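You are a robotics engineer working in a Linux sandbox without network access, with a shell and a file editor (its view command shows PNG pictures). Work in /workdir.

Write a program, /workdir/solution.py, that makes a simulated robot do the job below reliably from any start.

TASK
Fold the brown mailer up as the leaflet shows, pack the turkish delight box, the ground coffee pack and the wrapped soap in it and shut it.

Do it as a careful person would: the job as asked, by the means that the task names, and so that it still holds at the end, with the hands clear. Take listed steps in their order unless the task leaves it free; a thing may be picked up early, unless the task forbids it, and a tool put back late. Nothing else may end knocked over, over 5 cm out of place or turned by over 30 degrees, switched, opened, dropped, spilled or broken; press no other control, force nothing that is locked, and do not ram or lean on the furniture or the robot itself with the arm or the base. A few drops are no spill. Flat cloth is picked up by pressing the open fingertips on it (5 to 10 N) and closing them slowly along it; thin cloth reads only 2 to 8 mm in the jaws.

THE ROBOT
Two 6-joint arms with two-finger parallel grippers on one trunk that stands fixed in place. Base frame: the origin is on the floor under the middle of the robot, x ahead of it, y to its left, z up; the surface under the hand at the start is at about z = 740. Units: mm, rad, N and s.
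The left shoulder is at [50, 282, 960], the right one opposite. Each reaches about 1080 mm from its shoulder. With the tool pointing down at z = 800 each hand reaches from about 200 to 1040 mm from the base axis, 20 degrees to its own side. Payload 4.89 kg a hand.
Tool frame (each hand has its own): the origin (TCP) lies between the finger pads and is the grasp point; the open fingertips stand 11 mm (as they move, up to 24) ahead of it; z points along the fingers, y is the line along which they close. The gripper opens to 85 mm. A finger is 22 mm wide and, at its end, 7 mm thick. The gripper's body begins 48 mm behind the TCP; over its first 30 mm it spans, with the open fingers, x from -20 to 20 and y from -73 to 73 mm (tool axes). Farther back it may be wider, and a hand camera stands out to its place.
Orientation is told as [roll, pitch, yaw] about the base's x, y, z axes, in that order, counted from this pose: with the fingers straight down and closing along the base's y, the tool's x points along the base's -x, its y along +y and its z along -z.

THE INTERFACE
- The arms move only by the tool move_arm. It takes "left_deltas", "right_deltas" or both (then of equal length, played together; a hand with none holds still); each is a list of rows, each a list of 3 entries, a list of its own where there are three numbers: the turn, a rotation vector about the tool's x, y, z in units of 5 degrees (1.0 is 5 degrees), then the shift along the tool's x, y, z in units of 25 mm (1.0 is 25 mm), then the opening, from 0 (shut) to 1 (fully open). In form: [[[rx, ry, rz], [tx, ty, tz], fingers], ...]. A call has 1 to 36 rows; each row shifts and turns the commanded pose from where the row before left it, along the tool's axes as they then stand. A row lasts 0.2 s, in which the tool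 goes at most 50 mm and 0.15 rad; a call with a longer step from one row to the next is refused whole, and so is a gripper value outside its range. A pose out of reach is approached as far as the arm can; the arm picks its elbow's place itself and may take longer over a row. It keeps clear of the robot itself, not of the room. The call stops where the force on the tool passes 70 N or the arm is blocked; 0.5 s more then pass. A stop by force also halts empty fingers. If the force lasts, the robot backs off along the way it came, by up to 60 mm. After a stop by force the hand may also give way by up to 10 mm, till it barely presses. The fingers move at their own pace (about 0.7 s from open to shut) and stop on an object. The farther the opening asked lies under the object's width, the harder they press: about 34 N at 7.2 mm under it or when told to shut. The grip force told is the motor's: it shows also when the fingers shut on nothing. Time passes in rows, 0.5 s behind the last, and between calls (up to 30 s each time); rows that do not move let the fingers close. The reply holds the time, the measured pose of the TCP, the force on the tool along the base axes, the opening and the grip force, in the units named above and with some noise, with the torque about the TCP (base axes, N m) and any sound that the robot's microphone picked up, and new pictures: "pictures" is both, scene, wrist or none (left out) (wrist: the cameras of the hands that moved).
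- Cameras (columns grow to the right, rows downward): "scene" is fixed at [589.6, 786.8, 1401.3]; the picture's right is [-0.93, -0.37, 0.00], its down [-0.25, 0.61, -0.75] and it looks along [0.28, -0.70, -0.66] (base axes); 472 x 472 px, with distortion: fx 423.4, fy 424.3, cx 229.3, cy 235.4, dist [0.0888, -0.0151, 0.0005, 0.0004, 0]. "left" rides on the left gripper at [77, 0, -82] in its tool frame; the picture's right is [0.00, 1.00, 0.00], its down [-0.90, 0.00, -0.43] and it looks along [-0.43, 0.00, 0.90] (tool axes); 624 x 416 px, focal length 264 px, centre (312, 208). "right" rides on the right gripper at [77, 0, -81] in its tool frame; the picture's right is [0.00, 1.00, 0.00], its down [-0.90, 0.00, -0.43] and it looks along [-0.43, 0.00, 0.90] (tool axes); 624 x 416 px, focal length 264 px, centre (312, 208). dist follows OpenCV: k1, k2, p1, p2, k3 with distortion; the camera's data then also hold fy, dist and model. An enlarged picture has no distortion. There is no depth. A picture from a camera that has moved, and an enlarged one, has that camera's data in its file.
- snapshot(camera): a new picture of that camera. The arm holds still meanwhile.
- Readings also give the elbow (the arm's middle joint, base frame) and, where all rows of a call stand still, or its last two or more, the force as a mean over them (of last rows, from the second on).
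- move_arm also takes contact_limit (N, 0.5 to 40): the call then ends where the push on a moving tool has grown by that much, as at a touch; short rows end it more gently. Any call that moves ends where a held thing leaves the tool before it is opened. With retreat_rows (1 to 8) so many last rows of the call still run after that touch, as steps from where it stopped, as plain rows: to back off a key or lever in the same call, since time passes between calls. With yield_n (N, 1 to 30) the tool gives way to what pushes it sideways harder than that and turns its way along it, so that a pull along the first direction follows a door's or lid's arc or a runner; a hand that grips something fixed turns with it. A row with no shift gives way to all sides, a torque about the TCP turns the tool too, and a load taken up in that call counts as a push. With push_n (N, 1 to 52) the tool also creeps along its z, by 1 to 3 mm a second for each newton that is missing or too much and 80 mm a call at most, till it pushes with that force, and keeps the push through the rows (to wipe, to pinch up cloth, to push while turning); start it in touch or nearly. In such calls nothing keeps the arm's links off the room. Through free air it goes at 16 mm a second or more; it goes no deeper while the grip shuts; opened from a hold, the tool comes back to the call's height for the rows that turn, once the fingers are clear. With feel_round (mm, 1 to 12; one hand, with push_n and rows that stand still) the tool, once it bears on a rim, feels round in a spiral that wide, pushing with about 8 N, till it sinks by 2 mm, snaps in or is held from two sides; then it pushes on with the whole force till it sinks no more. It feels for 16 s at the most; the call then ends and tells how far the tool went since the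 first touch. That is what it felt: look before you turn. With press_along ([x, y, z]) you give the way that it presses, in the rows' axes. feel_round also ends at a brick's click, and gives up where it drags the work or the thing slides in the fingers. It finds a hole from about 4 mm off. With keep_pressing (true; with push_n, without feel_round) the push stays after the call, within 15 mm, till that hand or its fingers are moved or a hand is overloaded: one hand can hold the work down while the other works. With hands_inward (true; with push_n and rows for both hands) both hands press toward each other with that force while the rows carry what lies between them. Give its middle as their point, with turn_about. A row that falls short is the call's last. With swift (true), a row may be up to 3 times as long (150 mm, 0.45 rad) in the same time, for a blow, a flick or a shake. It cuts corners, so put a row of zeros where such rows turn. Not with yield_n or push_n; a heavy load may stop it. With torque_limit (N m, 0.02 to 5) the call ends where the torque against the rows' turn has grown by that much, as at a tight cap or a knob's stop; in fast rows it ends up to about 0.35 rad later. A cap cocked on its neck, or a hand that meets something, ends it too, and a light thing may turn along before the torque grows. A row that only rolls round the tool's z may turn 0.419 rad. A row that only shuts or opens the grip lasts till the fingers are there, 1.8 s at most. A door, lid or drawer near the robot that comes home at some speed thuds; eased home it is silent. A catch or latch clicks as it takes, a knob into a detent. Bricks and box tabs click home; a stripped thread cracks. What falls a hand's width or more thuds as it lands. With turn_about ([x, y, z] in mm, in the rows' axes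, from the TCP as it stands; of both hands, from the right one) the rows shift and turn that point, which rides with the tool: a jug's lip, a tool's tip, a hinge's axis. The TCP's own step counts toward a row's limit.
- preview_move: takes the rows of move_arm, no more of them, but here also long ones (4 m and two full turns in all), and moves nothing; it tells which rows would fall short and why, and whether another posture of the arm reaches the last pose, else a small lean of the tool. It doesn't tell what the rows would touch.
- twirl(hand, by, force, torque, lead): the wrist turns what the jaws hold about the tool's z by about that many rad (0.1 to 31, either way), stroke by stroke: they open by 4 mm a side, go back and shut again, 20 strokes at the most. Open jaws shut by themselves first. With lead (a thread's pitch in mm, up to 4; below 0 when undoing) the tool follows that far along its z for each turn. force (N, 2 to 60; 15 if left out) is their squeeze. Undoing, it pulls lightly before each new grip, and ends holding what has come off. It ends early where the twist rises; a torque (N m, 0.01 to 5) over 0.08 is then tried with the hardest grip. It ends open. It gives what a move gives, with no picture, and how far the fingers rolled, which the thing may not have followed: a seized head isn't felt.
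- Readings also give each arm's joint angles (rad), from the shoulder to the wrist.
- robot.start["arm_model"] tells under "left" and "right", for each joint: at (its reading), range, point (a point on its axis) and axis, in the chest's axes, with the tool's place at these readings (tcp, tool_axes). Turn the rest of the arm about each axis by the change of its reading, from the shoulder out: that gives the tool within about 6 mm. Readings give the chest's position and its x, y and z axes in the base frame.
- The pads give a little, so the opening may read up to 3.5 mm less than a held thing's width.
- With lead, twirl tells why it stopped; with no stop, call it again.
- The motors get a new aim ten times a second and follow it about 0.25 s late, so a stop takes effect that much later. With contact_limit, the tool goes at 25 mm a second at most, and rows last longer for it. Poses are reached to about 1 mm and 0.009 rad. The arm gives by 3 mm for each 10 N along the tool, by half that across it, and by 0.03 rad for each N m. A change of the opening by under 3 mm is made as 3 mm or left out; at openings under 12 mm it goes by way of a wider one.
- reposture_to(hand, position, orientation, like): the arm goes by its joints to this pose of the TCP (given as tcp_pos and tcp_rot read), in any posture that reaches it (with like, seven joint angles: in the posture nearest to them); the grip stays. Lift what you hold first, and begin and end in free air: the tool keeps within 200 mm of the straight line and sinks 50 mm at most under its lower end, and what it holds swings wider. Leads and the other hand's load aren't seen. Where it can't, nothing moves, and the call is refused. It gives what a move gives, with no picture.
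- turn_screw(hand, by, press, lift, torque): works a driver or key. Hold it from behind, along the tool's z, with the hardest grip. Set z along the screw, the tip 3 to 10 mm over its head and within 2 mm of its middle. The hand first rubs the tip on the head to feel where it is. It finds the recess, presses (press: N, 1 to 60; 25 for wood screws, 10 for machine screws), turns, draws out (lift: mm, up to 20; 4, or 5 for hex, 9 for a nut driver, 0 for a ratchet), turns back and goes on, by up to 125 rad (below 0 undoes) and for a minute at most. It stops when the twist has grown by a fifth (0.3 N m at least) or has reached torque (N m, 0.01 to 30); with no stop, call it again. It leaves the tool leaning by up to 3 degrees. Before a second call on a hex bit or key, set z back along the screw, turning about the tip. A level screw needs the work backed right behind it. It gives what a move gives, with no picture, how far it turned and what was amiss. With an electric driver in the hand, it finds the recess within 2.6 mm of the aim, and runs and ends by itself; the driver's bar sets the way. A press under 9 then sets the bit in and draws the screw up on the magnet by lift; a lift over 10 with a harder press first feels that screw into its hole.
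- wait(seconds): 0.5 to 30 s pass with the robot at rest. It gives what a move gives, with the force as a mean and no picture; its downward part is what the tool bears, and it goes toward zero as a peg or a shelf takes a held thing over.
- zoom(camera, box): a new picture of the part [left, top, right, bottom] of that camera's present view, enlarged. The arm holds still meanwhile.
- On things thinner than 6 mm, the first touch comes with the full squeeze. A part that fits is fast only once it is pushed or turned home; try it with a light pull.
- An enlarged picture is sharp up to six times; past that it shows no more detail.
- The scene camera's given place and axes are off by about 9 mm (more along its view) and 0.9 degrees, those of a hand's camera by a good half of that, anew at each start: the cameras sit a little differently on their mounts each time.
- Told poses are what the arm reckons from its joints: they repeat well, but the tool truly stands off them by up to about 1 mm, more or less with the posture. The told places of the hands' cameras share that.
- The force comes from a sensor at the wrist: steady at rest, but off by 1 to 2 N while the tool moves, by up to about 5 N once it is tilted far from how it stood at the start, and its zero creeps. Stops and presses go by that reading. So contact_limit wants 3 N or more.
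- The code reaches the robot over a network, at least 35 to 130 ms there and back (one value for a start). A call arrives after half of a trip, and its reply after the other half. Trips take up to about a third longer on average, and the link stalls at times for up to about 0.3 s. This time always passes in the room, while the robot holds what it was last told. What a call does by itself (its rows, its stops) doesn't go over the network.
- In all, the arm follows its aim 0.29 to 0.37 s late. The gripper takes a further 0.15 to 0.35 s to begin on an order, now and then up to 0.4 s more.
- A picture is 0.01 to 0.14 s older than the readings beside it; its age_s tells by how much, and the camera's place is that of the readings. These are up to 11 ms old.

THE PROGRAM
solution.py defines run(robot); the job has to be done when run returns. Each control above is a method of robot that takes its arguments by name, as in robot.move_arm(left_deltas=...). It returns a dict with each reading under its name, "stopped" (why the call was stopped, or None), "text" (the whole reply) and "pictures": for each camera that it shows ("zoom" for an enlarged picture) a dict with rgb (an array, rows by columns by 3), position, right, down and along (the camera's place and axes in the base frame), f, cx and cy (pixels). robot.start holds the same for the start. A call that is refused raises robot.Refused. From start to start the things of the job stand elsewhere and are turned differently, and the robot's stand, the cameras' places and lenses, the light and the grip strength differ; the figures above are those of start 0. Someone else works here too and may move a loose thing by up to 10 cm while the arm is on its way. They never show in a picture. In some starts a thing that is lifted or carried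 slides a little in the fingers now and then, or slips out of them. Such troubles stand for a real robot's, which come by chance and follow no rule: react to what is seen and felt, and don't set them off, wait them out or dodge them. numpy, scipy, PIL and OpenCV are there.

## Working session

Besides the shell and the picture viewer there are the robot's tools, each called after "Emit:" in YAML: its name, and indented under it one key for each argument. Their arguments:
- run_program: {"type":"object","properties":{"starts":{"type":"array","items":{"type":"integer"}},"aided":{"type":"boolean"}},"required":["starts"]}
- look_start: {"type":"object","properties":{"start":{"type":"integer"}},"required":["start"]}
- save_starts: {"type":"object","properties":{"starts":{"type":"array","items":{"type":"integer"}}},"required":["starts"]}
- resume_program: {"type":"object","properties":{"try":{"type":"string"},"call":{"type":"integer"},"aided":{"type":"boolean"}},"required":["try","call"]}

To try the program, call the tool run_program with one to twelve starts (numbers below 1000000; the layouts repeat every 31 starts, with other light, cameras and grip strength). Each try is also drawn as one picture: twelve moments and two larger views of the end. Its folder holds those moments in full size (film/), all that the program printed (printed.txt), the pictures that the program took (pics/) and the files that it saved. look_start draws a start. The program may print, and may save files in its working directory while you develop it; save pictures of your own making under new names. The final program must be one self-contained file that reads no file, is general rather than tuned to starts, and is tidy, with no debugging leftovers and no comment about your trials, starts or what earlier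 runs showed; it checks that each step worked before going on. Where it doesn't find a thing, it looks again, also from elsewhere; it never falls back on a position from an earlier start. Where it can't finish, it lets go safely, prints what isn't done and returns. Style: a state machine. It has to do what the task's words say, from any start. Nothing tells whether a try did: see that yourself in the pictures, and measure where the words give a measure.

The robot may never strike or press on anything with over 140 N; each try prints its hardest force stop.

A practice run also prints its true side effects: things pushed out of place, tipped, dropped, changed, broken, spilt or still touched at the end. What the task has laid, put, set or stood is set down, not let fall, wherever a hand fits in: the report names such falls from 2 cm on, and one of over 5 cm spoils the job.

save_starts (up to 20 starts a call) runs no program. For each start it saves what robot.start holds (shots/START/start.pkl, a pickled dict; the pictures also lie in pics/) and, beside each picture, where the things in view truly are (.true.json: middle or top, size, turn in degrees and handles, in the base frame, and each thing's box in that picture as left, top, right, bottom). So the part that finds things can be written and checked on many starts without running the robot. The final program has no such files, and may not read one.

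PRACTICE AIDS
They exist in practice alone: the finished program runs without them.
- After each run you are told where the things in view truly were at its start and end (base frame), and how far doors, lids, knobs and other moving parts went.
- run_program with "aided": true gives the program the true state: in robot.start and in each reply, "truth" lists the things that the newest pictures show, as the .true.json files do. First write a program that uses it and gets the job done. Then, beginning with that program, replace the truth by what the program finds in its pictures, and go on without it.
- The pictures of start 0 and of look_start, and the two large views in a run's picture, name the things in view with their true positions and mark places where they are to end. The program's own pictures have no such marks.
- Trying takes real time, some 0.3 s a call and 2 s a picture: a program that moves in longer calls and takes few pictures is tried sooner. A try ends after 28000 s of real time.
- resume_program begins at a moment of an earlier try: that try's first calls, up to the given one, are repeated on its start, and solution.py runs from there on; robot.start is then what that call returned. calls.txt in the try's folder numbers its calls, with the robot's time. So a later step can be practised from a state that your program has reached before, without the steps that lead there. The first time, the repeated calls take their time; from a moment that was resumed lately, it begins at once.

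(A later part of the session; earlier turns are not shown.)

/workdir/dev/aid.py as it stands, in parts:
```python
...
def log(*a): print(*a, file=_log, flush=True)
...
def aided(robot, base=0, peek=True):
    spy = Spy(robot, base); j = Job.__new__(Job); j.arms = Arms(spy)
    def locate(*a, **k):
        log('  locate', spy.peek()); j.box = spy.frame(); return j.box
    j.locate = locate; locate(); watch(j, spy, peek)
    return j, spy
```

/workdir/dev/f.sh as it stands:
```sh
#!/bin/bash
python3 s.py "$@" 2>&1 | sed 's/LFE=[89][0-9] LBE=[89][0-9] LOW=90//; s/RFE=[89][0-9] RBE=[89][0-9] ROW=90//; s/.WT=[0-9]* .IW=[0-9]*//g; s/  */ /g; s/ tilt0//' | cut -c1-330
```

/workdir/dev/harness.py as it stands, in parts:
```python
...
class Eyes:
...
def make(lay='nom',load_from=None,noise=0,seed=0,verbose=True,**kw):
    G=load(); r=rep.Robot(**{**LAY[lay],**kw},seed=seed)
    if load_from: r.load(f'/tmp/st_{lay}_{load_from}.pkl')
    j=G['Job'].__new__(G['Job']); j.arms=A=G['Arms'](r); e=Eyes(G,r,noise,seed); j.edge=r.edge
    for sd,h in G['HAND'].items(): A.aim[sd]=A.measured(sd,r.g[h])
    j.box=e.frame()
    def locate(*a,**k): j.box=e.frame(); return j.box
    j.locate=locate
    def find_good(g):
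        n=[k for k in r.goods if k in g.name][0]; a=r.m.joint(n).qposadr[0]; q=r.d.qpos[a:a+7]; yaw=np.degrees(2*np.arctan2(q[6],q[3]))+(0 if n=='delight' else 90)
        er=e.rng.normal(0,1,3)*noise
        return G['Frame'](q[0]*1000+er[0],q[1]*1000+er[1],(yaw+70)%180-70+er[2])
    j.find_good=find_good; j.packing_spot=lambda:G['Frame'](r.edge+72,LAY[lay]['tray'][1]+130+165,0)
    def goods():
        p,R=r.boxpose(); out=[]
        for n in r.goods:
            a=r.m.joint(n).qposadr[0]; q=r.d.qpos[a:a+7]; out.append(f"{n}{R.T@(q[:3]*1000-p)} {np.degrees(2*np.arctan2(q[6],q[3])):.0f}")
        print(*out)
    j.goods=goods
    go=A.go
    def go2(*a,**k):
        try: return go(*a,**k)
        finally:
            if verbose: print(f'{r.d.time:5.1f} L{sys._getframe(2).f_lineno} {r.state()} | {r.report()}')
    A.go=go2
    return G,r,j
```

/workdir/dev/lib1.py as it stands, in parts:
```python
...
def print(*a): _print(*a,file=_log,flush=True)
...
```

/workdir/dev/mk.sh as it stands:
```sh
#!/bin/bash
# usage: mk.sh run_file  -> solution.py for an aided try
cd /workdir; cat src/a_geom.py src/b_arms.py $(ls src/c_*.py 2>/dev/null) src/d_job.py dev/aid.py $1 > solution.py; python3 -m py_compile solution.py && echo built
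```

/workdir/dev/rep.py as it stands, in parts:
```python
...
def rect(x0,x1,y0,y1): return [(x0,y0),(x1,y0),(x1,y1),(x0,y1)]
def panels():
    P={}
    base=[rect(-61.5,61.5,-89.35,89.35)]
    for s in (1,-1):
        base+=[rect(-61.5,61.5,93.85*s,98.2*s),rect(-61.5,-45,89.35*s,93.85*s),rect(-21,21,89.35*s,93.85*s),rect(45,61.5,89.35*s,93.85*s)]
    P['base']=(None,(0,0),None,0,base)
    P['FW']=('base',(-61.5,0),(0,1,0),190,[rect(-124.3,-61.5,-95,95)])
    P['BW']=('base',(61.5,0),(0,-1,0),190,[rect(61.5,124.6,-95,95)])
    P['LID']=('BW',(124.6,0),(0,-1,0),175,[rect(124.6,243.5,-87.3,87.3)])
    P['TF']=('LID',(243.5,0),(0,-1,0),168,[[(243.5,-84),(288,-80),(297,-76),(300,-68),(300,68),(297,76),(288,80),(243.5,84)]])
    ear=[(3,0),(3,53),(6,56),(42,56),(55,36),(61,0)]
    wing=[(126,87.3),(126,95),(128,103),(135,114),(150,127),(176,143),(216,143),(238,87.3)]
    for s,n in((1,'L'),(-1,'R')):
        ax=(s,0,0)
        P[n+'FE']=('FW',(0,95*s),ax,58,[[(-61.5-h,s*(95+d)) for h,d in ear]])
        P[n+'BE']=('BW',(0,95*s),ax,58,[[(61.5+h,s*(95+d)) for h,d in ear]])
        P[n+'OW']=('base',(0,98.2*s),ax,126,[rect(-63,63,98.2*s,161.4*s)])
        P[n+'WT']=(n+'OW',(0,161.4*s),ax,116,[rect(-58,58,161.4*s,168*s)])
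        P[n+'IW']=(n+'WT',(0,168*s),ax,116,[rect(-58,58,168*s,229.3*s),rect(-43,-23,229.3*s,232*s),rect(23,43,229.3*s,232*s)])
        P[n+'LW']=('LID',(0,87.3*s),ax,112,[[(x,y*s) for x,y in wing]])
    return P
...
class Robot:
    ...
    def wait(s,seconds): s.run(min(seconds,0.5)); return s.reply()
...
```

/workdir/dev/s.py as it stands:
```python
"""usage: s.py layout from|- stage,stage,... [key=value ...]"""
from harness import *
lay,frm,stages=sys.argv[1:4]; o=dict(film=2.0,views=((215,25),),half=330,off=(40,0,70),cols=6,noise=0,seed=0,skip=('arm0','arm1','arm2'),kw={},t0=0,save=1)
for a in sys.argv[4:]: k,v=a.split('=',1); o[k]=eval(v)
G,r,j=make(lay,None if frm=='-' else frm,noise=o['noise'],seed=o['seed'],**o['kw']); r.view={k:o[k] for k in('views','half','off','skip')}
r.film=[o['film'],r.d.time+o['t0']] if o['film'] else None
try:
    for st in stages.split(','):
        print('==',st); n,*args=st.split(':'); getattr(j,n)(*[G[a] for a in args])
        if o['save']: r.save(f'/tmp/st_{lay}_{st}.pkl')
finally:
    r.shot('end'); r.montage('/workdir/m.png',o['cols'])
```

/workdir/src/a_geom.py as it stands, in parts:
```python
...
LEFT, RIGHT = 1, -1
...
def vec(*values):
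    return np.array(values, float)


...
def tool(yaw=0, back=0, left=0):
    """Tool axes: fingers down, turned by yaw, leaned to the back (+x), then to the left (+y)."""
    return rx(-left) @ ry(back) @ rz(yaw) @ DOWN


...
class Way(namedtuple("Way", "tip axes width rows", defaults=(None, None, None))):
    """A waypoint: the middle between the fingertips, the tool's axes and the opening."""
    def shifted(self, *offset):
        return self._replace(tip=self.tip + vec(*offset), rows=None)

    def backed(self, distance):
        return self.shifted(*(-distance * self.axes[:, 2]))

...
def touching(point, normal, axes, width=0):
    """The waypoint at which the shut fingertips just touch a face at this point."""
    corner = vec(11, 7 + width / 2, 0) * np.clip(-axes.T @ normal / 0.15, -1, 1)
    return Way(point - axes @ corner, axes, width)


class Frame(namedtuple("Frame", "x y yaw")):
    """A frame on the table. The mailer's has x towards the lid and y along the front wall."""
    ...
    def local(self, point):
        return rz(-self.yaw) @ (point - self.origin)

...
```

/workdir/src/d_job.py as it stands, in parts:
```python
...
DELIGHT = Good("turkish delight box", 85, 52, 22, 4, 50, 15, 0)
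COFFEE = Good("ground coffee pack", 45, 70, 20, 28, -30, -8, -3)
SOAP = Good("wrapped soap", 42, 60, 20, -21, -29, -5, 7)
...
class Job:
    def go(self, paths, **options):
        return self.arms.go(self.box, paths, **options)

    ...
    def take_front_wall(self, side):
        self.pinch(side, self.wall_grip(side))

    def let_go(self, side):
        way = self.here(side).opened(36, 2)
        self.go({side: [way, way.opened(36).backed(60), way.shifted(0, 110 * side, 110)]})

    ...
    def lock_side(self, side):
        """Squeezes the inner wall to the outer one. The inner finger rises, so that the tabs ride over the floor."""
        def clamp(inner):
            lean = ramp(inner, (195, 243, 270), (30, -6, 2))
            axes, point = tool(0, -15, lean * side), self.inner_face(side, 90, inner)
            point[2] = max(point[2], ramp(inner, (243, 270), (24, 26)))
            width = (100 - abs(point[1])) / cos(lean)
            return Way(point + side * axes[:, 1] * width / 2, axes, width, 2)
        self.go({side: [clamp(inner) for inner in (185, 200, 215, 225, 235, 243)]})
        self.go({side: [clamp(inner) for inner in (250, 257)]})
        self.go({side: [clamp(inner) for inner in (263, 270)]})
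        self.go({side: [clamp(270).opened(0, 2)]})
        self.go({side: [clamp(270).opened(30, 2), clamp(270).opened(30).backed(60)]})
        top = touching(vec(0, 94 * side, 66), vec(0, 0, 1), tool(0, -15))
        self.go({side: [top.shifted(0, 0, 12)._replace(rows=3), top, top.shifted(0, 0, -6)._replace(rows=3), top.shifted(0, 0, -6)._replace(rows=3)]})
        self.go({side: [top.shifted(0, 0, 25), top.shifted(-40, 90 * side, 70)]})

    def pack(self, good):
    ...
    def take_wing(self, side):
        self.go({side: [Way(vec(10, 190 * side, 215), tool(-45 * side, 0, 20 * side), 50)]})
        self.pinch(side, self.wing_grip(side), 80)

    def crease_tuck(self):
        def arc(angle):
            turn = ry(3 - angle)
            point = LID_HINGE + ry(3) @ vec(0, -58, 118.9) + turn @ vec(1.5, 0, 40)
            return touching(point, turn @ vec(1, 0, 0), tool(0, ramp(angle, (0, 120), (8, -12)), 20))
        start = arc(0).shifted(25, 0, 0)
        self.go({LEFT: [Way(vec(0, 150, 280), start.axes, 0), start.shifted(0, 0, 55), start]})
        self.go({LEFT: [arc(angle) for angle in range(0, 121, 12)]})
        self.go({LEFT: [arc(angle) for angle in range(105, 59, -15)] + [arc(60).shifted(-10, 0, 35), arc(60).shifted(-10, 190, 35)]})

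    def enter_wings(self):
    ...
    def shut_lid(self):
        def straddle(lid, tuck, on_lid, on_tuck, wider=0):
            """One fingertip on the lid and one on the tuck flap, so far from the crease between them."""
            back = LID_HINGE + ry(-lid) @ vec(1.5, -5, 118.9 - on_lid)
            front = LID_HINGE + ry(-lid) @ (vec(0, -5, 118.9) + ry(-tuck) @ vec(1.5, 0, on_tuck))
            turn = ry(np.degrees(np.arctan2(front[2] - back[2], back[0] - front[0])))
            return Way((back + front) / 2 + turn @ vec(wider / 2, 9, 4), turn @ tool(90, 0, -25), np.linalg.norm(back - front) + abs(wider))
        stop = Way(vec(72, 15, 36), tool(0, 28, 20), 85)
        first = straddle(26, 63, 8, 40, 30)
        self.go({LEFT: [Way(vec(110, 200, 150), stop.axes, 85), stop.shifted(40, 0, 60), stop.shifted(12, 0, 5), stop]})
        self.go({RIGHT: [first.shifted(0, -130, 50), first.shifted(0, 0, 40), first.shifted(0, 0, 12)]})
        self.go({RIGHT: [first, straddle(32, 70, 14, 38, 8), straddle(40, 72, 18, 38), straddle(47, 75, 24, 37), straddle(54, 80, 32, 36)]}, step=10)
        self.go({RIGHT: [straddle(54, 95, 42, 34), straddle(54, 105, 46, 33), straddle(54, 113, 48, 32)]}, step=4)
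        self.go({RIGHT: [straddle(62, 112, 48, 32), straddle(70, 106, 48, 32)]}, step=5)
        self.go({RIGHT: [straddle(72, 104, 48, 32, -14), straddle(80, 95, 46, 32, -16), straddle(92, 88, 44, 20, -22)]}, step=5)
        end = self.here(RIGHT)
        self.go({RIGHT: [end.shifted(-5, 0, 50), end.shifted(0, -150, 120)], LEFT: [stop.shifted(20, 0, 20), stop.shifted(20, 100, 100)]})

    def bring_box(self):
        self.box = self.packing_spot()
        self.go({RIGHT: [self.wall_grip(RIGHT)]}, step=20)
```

View /workdir/m.png

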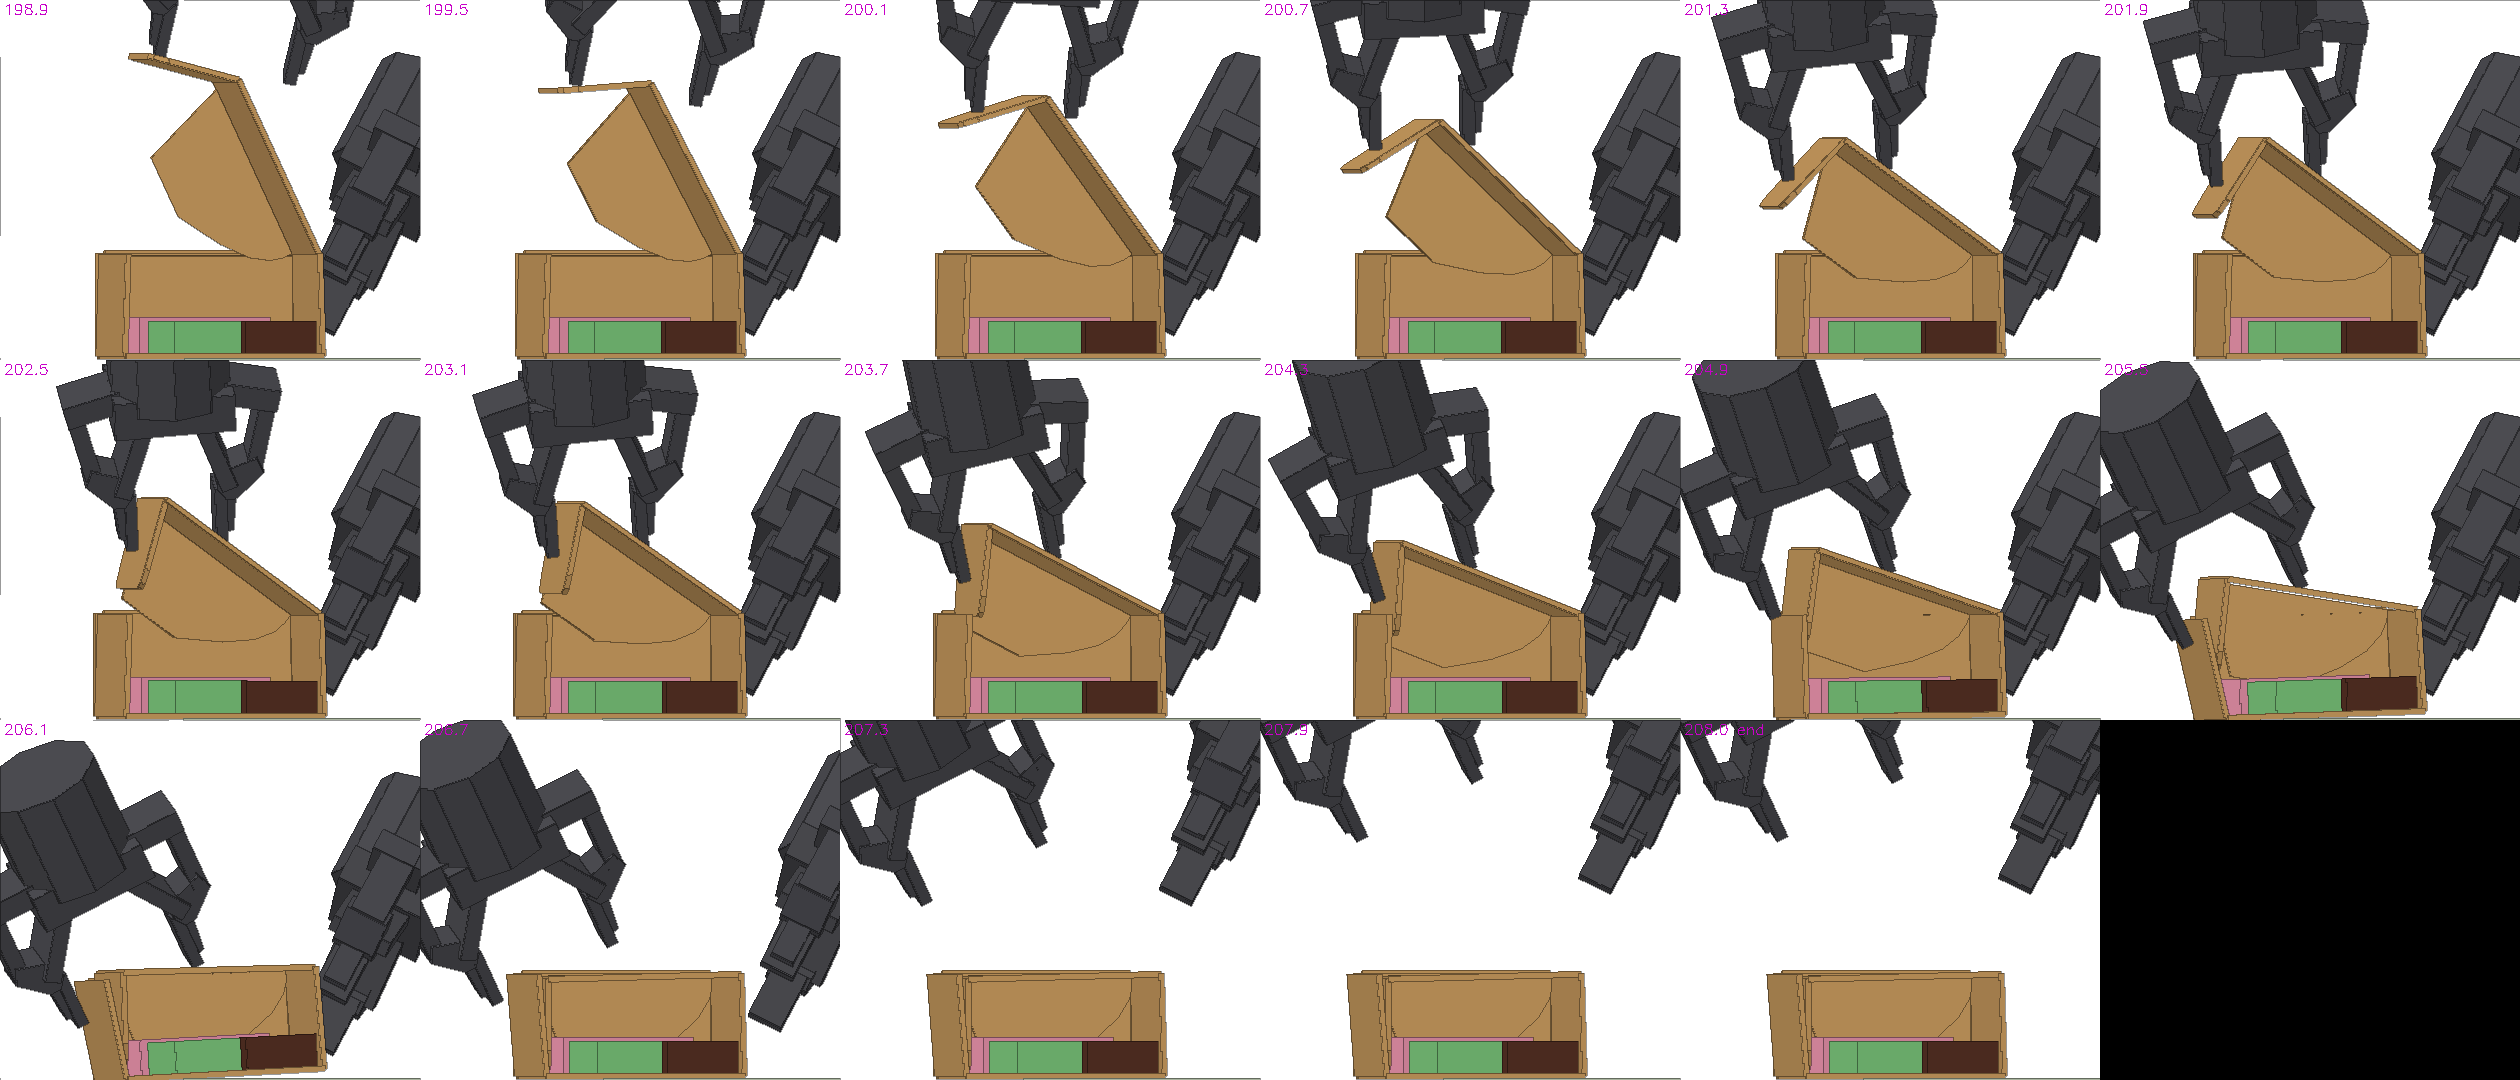

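```bash
cd /workdir/dev; python3 -c "import mujoco; print(mujoco.__version__)"; python3 - <<'EOF'
s=open('rep.py').read()
s=s.replace("[[(x,y*s) for x,y in wing]])","[[(x,y*s) for x,y in wing[:5]+[(176,143),(176,87.3)]],rect(176,216,87.3*s,143*s),[(216,87.3*s),(216,143*s),(238,87.3*s)]])")
s=s.replace("[[(243.5,-84),(288,-80),(297,-76),(300,-68),(300,68),(297,76),(288,80),(243.5,84)]])","[rect(243.5,300,-72,72)]+[[(243.5,72*s),(243.5,84*s),(288,80*s),(297,76*s),(299,72*s)] for s in(1,-1)])")
open('rep.py','w').write(s)
EOF
./f.sh far goods take_wing:RIGHT,crease_tuck,take_wing:LEFT,enter_wings,locate,goods,shut_lid,goods film=0 save=0
```

```text
3.10.0
== take_wing:RIGHT
193.8 L189 (691.1,202.5,-0.0) th4.9 FW=92 BW=92 LID=23 TF=47 LLW=86 RLW=86 | 
197.1 L27 (691.1,202.5,-0.0) th4.9 FW=92 BW=92 LID=23 TF=47 LLW=87 RLW=86 | 
== crease_tuck
200.0 L198 (691.1,202.5,-0.0) th4.9 FW=92 BW=92 LID=23 TF=47 LLW=87 RLW=86 | 
202.5 L199 (691.1,202.5,-0.0) th4.9 FW=92 BW=92 LID=25 TF=47 LLW=87 RLW=87 | l.pada/LID:1
204.8 L200 (691.1,202.5,-0.0) th4.9 FW=92 BW=92 LID=25 TF=47 LLW=87 RLW=87 | 
== take_wing:LEFT
206.3 L189 (691.1,202.5,-0.0) th4.9 FW=92 BW=92 LID=25 TF=47 LLW=87 RLW=87 | 
209.6 L27 (691.1,202.5,-0.0) th4.9 FW=92 BW=92 LID=25 TF=47 LLW=87 RLW=87 | 
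== enter_wings
212.2 L204 (691.1,202.5,0.0) th5.0 FW=92 BW=91 LID=26 TF=47 LLW=87 RLW=87 | l.follb/LID:17 r.folla/LID:17 l.follb/TF:76 r.folla/TF:76 FORCE STOP:70
Traceback (most recent call last):
 File "/workdir/dev/s.py", line 9, in <module>
 print('==',st); n,*args=st.split(':'); getattr(j,n)(*[G[a] for a in args])
 ~~~~~~~~~~~~^^^^^^^^^^^^^^^^^^^^^^^
 File "d_job", line 205, in enter_wings
 File "d_job", line 204, in both
 File "d_job", line 14, in go
 File "/workdir/dev/harness.py", line 36, in go2
 try: return go(*a,**k)
 ~~^^^^^^^^
 File "b_arms", line 87, in go
Trouble: force
```

```bash
cd /workdir/dev; ./f.sh far pack:SOAP take_wing:RIGHT,crease_tuck,take_wing:LEFT,enter_wings,locate,goods,shut_lid,goods film=0
```

```text
== take_wing:RIGHT
168.5 L189 (746.9,229.7,-0.0) th0.0 FW=91 BW=90 LID=3 RLW=9 | 
171.8 L27 (746.8,229.5,-0.0) th0.9 FW=91 BW=89 LID=-2 | r.pada/RLW:34 r.padb/RLW:34
== crease_tuck
174.7 L198 (746.8,229.5,-0.0) th0.9 FW=92 BW=89 LID=-2 | r.pada/RLW:34 r.padb/RLW:34
177.2 L199 (723.6,208.6,0.2) th16.2 FW=92 BW=87 TF=125 RLW=16 | r.pada/RLW:36 r.padb/RLW:34 l.padb/TF:4 l.pada/TF:8
179.5 L200 (728.7,214.1,-0.0) th12.2 FW=92 BW=87 TF=67 RLW=12 | l.pada/TF:5 r.pada/RLW:34 r.padb/RLW:36
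== take_wing:LEFT
181.0 L189 (728.7,214.1,-0.0) th12.2 FW=92 BW=87 TF=66 RLW=12 | r.pada/RLW:34 r.padb/RLW:34
184.3 L27 (729.1,213.7,-0.0) th12.6 FW=92 BW=88 TF=66 RLW=13 | r.pada/RLW:35 r.padb/RLW:35 l.padb/LLW:61
== enter_wings
187.2 L204 (731.2,212.7,8.3) th8.0 tilt5 FW=92 BW=83 TF=73 LLW=85 RLW=117 | r.pada/RLW:34 r.padb/RLW:47 l.follb/LLW:15 l.coupb/TF:58 r.linka/TF:14 r.drva/TF:13
189.1 L204 (741.6,226.8,0.0) th2.9 FW=92 BW=86 LID=38 TF=65 LLW=109 RLW=99 | l.coupb/TF:50 r.linka/TF:12 l.follb/LLW:6 r.pada/RLW:33 r.padb/RLW:44 l.carrierb/LLW:6
190.4 L204 (707.3,215.0,3.7) th-1.2 tilt7 FW=92 BW=92 LID=19 TF=65 LLW=99 RLW=93 | r.pada/RLW:33 r.padb/RLW:36 l.carrierb/LLW:2 l.follb/LLW:1
191.9 L204 (702.0,211.9,-0.0) th1.6 FW=92 BW=92 LID=16 TF=65 LLW=85 RLW=85 | l.carrierb/LLW:1 r.padb/RLW:1
== locate
== goods
delight[-1.9 49.6 12.5] -180 coffee[ 21.7 -28.8 11.5] -87 soap[-26. -27.1 11.5] -85
== shut_lid
195.4 L220 (701.9,211.9,0.6) th1.6 tilt1 FW=92 BW=92 LID=20 TF=65 LLW=86 RLW=86 | l.cam/LID:1
198.9 L221 (701.9,211.9,0.4) th1.6 tilt1 FW=92 BW=92 LID=20 TF=65 LLW=86 RLW=86 | l.cam/LID:1
201.4 L222 (701.9,211.9,-0.0) th1.6 FW=92 BW=92 LID=51 TF=85 LLW=88 RLW=88 | l.cam/LID:1 r.pada/TF:2 r.padb/LID:3
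202.9 L223 (702.8,212.0,-0.0) th2.2 FW=92 BW=92 LID=52 TF=115 LLW=88 RLW=88 | r.padb/LID:4 r.pada/TF:4 l.pada/BW:1 l.padb/BW:1
204.4 L224 (702.8,212.0,-0.0) th2.2 FW=92 BW=92 LID=67 TF=109 LLW=89 RLW=89 | l.pada/BW:1 l.padb/BW:1 r.padb/LID:6 r.pada/TF:3
206.5 L225 (702.5,212.0,0.9) th2.2 tilt2 FW=89 BW=92 LID=90 TF=89 LLW=89 RLW=89 | l.pada/BW:1 l.padb/BW:1 r.padb/LID:4
208.0 L227 (702.6,212.0,-0.0) th2.2 FW=89 BW=92 LID=90 TF=89 LLW=89 RLW=89 | 
== goods
delight[-1.5 50. 12.5] -180 coffee[ 21.6 -28.8 11.5] -87 soap[-26. -27.1 11.5] -85
```

```bash
cd /workdir/dev; sed -i 's/vec(0, -58, 118.9) + turn @ vec(1.5, 0, 40)/vec(0, -68, 118.9) + turn @ vec(1.5, 0, 44)/; s/tool(0, 28, 20)/tool(0, 36, 20)/; s/stop = Way(vec(72, 15, 36)/stop = Way(vec(71.5, 15, 36)/' ../src/d_job.py;  sed -i 's/self.go({LEFT: \[arc(angle) for angle in range(0, 121, 12)\]})/self.go({LEFT: [arc(angle) for angle in range(0, 121, 12)], RIGHT: [self.wing_grip(RIGHT, 8)]})/' ../src/d_job.py; ./f.sh far pack:SOAP take_wing:RIGHT,crease_tuck,take_wing:LEFT,enter_wings,locate,goods,shut_lid,goods film=0
```

```text
== take_wing:RIGHT
168.5 L189 (746.9,229.7,-0.0) th0.0 FW=91 BW=90 LID=3 RLW=9 | 
171.8 L27 (746.8,229.5,-0.0) th0.9 FW=91 BW=89 LID=-2 | r.pada/RLW:34 r.padb/RLW:34
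== crease_tuck
174.7 L198 (746.8,229.5,-0.0) th0.9 FW=92 BW=89 LID=-2 | r.pada/RLW:34 r.padb/RLW:34 left REACH:0.99
177.2 L199 (735.0,220.5,0.0) th8.1 FW=92 BW=88 TF=120 RLW=16 | r.pada/RLW:36 r.padb/RLW:34 l.padb/TF:3 l.pada/TF:4
179.5 L200 (736.1,221.5,-0.0) th7.1 FW=92 BW=88 TF=64 RLW=15 | l.pada/TF:4 r.pada/RLW:34 r.padb/RLW:36
== take_wing:LEFT
181.0 L189 (736.1,221.5,-0.0) th7.1 FW=92 BW=88 TF=64 RLW=15 | r.pada/RLW:34 r.padb/RLW:34
184.3 L27 (740.8,230.2,0.1) th0.2 FW=92 BW=83 LID=4 TF=63 RLW=8 | r.pada/RLW:34 r.padb/RLW:34 l.padb/LLW:34 l.pada/LLW:34
== enter_wings
187.2 L204 (742.2,229.0,-0.0) th0.6 FW=92 BW=84 LID=3 TF=63 LLW=95 RLW=96 | l.pada/LLW:36 l.padb/LLW:34 r.pada/RLW:34 r.padb/RLW:35
189.1 L204 (747.0,229.2,0.2) th0.4 FW=92 BW=89 LID=43 TF=63 LLW=95 RLW=96 | l.pada/LLW:35 l.padb/LLW:34 r.pada/RLW:34 r.padb/RLW:34
190.4 L204 (747.1,229.5,-0.0) th0.4 FW=92 BW=89 LID=29 TF=63 LLW=87 RLW=87 | l.pada/LLW:33 l.padb/LLW:35 r.pada/RLW:35 r.padb/RLW:34
191.9 L204 (747.1,229.5,-0.0) th0.4 FW=92 BW=90 LID=28 TF=63 LLW=87 RLW=87 | 
== locate
== goods
delight[ 0.8 49.4 12.5] -179 coffee[ 26.1 -29.2 11.5] -90 soap[-23.4 -28.3 11.5] -89
== shut_lid
195.6 L220 (746.7,229.5,-0.0) th0.4 FW=92 BW=90 LID=25 TF=63 LLW=86 RLW=86 | left REACH:1.08 l.pada/BW:0 l.padb/BW:0
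199.1 L221 (746.7,229.5,-0.0) th0.4 FW=92 BW=90 LID=23 TF=63 LLW=86 RLW=86 | left REACH:1.01 l.pada/BW:0 l.padb/BW:0 right REACH:1.03
201.6 L222 (746.7,229.5,-0.0) th0.4 FW=92 BW=92 LID=50 TF=86 LLW=88 RLW=88 | left REACH:1.01 right REACH:1.02 r.pada/TF:2 r.padb/LID:11
203.1 L223 (748.3,229.6,-0.0) th1.0 FW=92 BW=92 LID=52 TF=114 LLW=88 RLW=88 | left REACH:1.02 r.pada/TF:4 r.padb/LID:5 l.pada/BW:1 l.padb/BW:2
204.6 L224 (748.3,229.6,-0.0) th1.0 FW=92 BW=92 LID=67 TF=109 LLW=89 RLW=89 | left REACH:1.02 l.pada/BW:1 l.padb/BW:1 r.padb/LID:7 r.pada/TF:4
206.7 L225 (744.7,229.5,-0.0) th0.7 FW=89 BW=92 LID=90 TF=89 LLW=88 RLW=88 | left REACH:1.02 l.pada/BW:0 l.padb/BW:1 r.padb/LID:5
208.2 L227 (744.7,229.5,-0.0) th0.7 FW=89 BW=92 LID=90 TF=89 LLW=88 RLW=88 | left REACH:1.05
== goods
delight[ 2.3 51.6 12.5] -179 coffee[ 27.5 -29.1 11.5] -90 soap[-22.1 -28. 11.5] -89
```

```bash
cd /workdir; python3 - <<'EOF'
s=open('src/d_job.py').read()
s=s.replace("tool(0, 36, 20)","tool(0, 28, 20)").replace("vec(71.5, 15, 36)","vec(72.5, 15, 36)")
s=s.replace("[Way(vec(110, 200, 150), stop.axes, 85), stop.shifted(40, 0, 60), stop.shifted(12, 0, 5), stop]","[Way(vec(50, 200, 90), stop.axes, 85), stop.shifted(14, 150, 10), stop.shifted(12, 0, 3), stop]")
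s=s.replace("LEFT: [stop.shifted(20, 0, 20), stop.shifted(20, 100, 100)]","LEFT: [stop.shifted(12, 0, 5), stop.shifted(5, 30, 60), stop.shifted(-20, 130, 110)]")
s=s.replace("vec(wider / 2, 9, 4), turn @ tool(90, 0, -25)","vec(wider / 2, 9, 5), turn @ tool(90, 0, -32)")
s=s.replace("first = straddle(26, 63, 8, 40, 30)","first = straddle(28, 66, 10, 40, 26)").replace("[first.shifted(0, -130, 50), first.shifted(0, 0, 40), first.shifted(0, 0, 12)]","[first.shifted(-10, -130, 45), first.shifted(0, 0, 35), first.shifted(0, 0, 14)]")
s=s.replace("straddle(80, 95, 46, 32, -16), straddle(92, 88, 44, 20, -22)","straddle(80, 95, 49, 32, -16), straddle(92, 88, 50, 20, -22)")
s=s.replace('''.backed(60)]})
        top = touching(vec(0, 94 * side, 66)''','''.backed(60)]})

    def seat_side(self, side):
        top = touching(vec(0, 94 * side, 66)''')
open('src/d_job.py','w').write(s)
s=open('dev/aid.py').read()
s=s.replace("    j.locate = locate;","""    def find_good(g):
        if g.name not in spy.fresh: spy.snapshot(camera='right')
        t = spy.truth[g.name]; log('  good', t['centre'], t['yaw'], g.name in spy.fresh)
        return Frame(t['centre'][0], t['centre'][1], (t['yaw'] + (0 if g is DELIGHT else 90) + 70) % 180 - 70)
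    def goods():
        for g in (DELIGHT, COFFEE, SOAP):
            t = spy.truth[g.name]; log('  ', g.name, j.box.local(vec(*t['centre'])), t['yaw'], t['tilt'], g.name in spy.fresh)
    j.find_good = find_good; j.goods = goods
    j.locate = locate;""")
open('dev/aid.py','w').write(s)
s=open('dev/harness.py').read()
s=s.replace("r.edge+72","r.edge+66")
open('dev/harness.py','w').write(s)
EOF
cat > dev/r19.py <<'EOF'
def run(robot):
    j, spy = aided(robot, 144)
    j.packing_spot = lambda: Frame(675 + 66, 230, 0)
    j.go({LEFT: [Way(vec(-20, 94, 120), tool(0, -15), 0)]}); j.seat_side(LEFT)
    j.go({RIGHT: [Way(vec(-20, -94, 120), tool(0, -15), 0)]}); j.seat_side(RIGHT)
    j.take_front_wall(RIGHT); j.bring_box(); j.let_go(RIGHT); j.peeking = False
    for g in (DELIGHT, COFFEE, SOAP):
        j.locate(); j.pack(g); spy.snapshot(camera='right'); j.goods()
    j.locate(); j.peeking = True
    j.take_wing(RIGHT); j.crease_tuck(); j.take_wing(LEFT); j.enter_wings(); j.locate(); j.shut_lid()
    spy.wait(seconds=3); j.locate(); spy.snapshot(camera='right'); spy.snapshot(camera='left')
EOF
dev/mk.sh dev/r19.py; cd dev; ./f.sh far lock_side:LEFT seat_side:LEFT,bring_box,let_go:RIGHT,locate,pack:DELIGHT,locate,pack:COFFEE,locate,pack:SOAP,take_wing:RIGHT,crease_tuck,take_wing:LEFT,enter_wings,locate,goods,shut_lid,goods film=0 | tail -22
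```

```text
built
182.8 L202 (730.0,221.5,-0.0) th7.1 FW=92 BW=88 TF=64 RLW=15 | l.pada/TF:5 r.pada/RLW:34 r.padb/RLW:36
== take_wing:LEFT
184.3 L191 (730.0,221.5,-0.0) th7.1 FW=92 BW=88 TF=64 RLW=15 | r.pada/RLW:34 r.padb/RLW:34
187.6 L27 (735.0,230.1,0.1) th0.1 FW=92 BW=83 LID=4 TF=63 RLW=8 | r.pada/RLW:34 r.padb/RLW:34 l.padb/LLW:34 l.pada/LLW:34
== enter_wings
190.5 L206 (736.1,229.0,-0.0) th0.5 FW=92 BW=84 LID=3 TF=63 LLW=95 RLW=96 | l.pada/LLW:36 l.padb/LLW:34 r.pada/RLW:34 r.padb/RLW:35
192.4 L206 (741.3,229.3,0.1) th0.4 FW=92 BW=89 LID=43 TF=63 LLW=95 RLW=96 | l.pada/LLW:35 l.padb/LLW:34 r.pada/RLW:34 r.padb/RLW:34
193.7 L206 (741.4,229.5,-0.0) th0.4 FW=92 BW=90 LID=29 TF=63 LLW=87 RLW=87 | l.pada/LLW:33 l.padb/LLW:35 r.pada/RLW:35 r.padb/RLW:34
195.2 L206 (741.4,229.5,-0.0) th0.4 FW=92 BW=90 LID=28 TF=63 LLW=87 RLW=87 | 
== locate
== goods
delight[ 0.6 49.5 12.5] -180 coffee[ 25.6 -28.9 11.5] -90 soap[-23.7 -27.9 11.5] -89
== shut_lid
198.5 L222 (741.3,229.5,-0.0) th0.4 FW=92 BW=90 LID=25 TF=63 LLW=86 RLW=87 | l.pada/BW:0
202.0 L223 (741.3,229.5,-0.0) th0.4 FW=92 BW=90 LID=23 TF=63 LLW=86 RLW=86 | l.cam/LID:0
204.5 L224 (741.2,229.4,-0.0) th0.4 FW=92 BW=92 LID=51 TF=85 LLW=88 RLW=88 | l.cam/LID:0 r.pada/TF:2 r.padb/LID:8
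206.0 L225 (742.8,229.6,-0.0) th1.0 FW=92 BW=92 LID=52 TF=114 LLW=88 RLW=88 | r.padb/LID:5 r.pada/TF:4 l.pada/BW:2 l.padb/BW:1
207.5 L226 (742.8,229.6,-0.0) th1.0 FW=92 BW=92 LID=67 TF=109 LLW=89 RLW=89 | l.pada/BW:1 l.padb/BW:1 r.padb/LID:7 r.pada/TF:4
209.6 L227 (741.3,229.7,-0.0) th0.8 FW=89 BW=92 LID=90 TF=89 LLW=88 RLW=88 | l.pada/BW:1 l.padb/BW:1 r.padb/LID:5
211.1 L229 (741.3,229.7,-0.0) th0.8 FW=89 BW=92 LID=90 TF=89 LLW=88 RLW=88 | 
== goods
delight[ 1.2 50.3 12.5] -179 coffee[ 25.8 -29.1 11.5] -89 soap[-23.4 -28. 11.5] -89
```

Emit:
resume_program:
  try: "018_start2"
  call: 144
  aided: true

```text
start 2: the program crashed; ended at 333 s after 79 calls; force stops 1, the hardest at 72 N; side effects: parcel lid is still touched; parcel flap is still touched; picture: runs/019_start2/film.png
truly, at the start (base frame, mm): brown mailer middle [784.0, 305.0, 741.0], turned -75.0 degrees; turkish delight box middle [808.0, -17.0, 755.0], turned -92.0 degrees; brown mailer inside top [788.0, 306.0, 743.0], turned -75.0 degrees; ground coffee pack middle [869.0, -115.0, 754.0], turned -92.0 degrees; wrapped soap middle [933.0, -18.0, 754.0], turned -93.0 degrees; brown mailer left front ear middle [664.0, 400.0, 741.0], turned to -0.0 degrees (shut 90.0, open 0.0); brown mailer front wall middle [694.0, 281.0, 741.0], turned to 0.0 degrees (shut 90.0, open 0.0); brown mailer left outer wall middle [751.0, 430.0, 741.0], turned to 0.0 degrees (shut 90.0, open 0.0); brown mailer left wall top middle [743.0, 464.0, 741.0], turned to 0.0 degrees (shut 90.0, open 0.0); brown mailer left inner wall middle [734.0, 497.0, 741.0], turned to 0.0 degrees (shut 90.0, open 0.0); brown mailer right front ear middle [726.0, 163.0, 741.0], turned to -0.0 degrees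 (shut 90.0, open 0.0); brown mailer left back ear middle [842.0, 446.0, 741.0], turned to 0.0 degrees (shut 90.0, open 0.0); cream goods tray middle [866.0, -65.0, 747.0], turned -92.0 degrees; brown mailer right outer wall middle [816.0, 179.0, 741.0], turned to 0.0 degrees (shut 90.0, open 0.0); brown mailer back wall middle [874.0, 328.0, 741.0], turned to -0.0 degrees (shut 90.0, open 0.0); brown mailer right wall top middle [825.0, 145.0, 741.0], turned to 0.0 degrees (shut 90.0, open 0.0)
truly, at the end (base frame, mm): brown mailer middle [712.0, 230.0, 742.0], turned -90.0 degrees; turkish delight box middle [710.0, 283.0, 754.0], turned -178.0 degrees; brown mailer inside top [716.0, 230.0, 743.0], turned -90.0 degrees; ground coffee pack middle [737.0, 202.0, 753.0], turned -90.0 degrees; wrapped soap middle [687.0, 203.0, 753.0], turned -91.0 degrees; brown mailer tuck flap middle [694.0, 230.0, 900.0], turned to 88.3 degrees (shut 90.0, open 0.0); brown mailer lid middle [746.0, 230.0, 859.0], turned to 26.2 degrees (shut 90.0, open 0.0); brown mailer back wall middle [773.0, 230.0, 774.0], turned to 90.0 degrees (shut 90.0, open 0.0); brown mailer right lid wing middle [731.0, 127.0, 852.0], turned to 45.8 degrees (shut 90.0, open 0.0); brown mailer left back ear middle [746.0, 325.0, 772.0], turned to 89.5 degrees (shut 90.0, open 0.0); brown mailer right wall top middle [711.0, 135.0, 804.0], turned to 95.2 degrees (shut 90.0, open 0.0); brown mailer front wall middle [650.0, 230.0, 773.0], turned to 90.0 degrees (shut 90.0, open 0.0); brown mailer left lid wing middle [731.0, 333.0, 852.0], turned to 46.5 degrees (shut 90.0, open 0.0); brown mailer left wall top middle [712.0, 325.0, 804.0], turned to 95.3 degrees (shut 90.0, open 0.0); brown mailer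 left inner wall middle [712.0, 321.0, 773.0], turned to 84.1 degrees (shut 90.0, open 0.0); brown mailer right inner wall middle [712.0, 138.0, 773.0], turned to 85.1 degrees (shut 90.0, open 0.0)
truly, parts that move: brown mailer left front ear turns from 90 (shut) to 0 (open) degrees: -0 at the start, -0 to 91.1 on the way, 89.6 at the end; brown mailer front wall turns from 90 (shut) to 0 (open) degrees: 0 at the start, 0 to 90 on the way, 90 at the end; brown mailer left outer wall turns from 90 (shut) to 0 (open) degrees: 0 at the start, 0 to 90.4 on the way, 89.5 at the end; brown mailer left wall top turns from 90 (shut) to 0 (open) degrees: 0 at the start, 0 to 95.9 on the way, 95.3 at the end; brown mailer left inner wall turns from 90 (shut) to 0 (open) degrees: 0 at the start, 0 to 109.4 on the way, 84.1 at the end; brown mailer right front ear turns from 90 (shut) to 0 (open) degrees: -0 at the start, -0 to -0 on the way, -0 at the end; brown mailer left back ear turns from 90 (shut) to 0 (open) degrees: 0 at the start, 0 to 90.6 on the way, 89.5 at the end; brown mailer right outer wall turns from 90 (shut) to 0 (open) degrees: 0 at the start, 0 to 89.9 on the way, 89.6 at the end
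Traceback (most recent call last):
  File "solution.py", line 505, in run
    j.take_wing(RIGHT); j.crease_tuck(); j.take_wing(LEFT); j.enter_wings(); j.locate(); j.shut_lid()
                                                                                         ~~~~~~~~~~^^
  File "solution.py", line 434, in shut_lid
    self.go({RIGHT: [straddle(72, 104, 48, 32, -14), straddle(80, 95, 49, 32, -16), straddle(92, 88, 50, 20, -22)]}, step=5)
    ~~~~~~~^^^^^^^^^^^^^^^^^^^^^^^^^^^^^^^^^^^^^^^^^^^^^^^^^^^^^^^^^^^^^^^^^^^^^^^^^^^^^^^^^^^^^^^^^^^^^^^^^^^^^^^^^^^^^^^^^
  File "solution.py", line 221, in go
    return self.arms.go(self.box, paths, **options)
           ~~~~~~~~~~~~^^^^^^^^^^^^^^^^^^^^^^^^^^^^
  File "solution.py", line 474, in go2
    try: return go(frame, paths, *a, **k)
                ~~^^^^^^^^^^^^^^^^^^^^^^^
  File "solution.py", line 189, in go
    raise Trouble(why or "a pose is out of reach")
<run_path>.Trouble: stopped in row 6 (right hand): the force on the tool passed its limit at 72 N (the readings are from after the stop); the commanded pose is now the measured one
```

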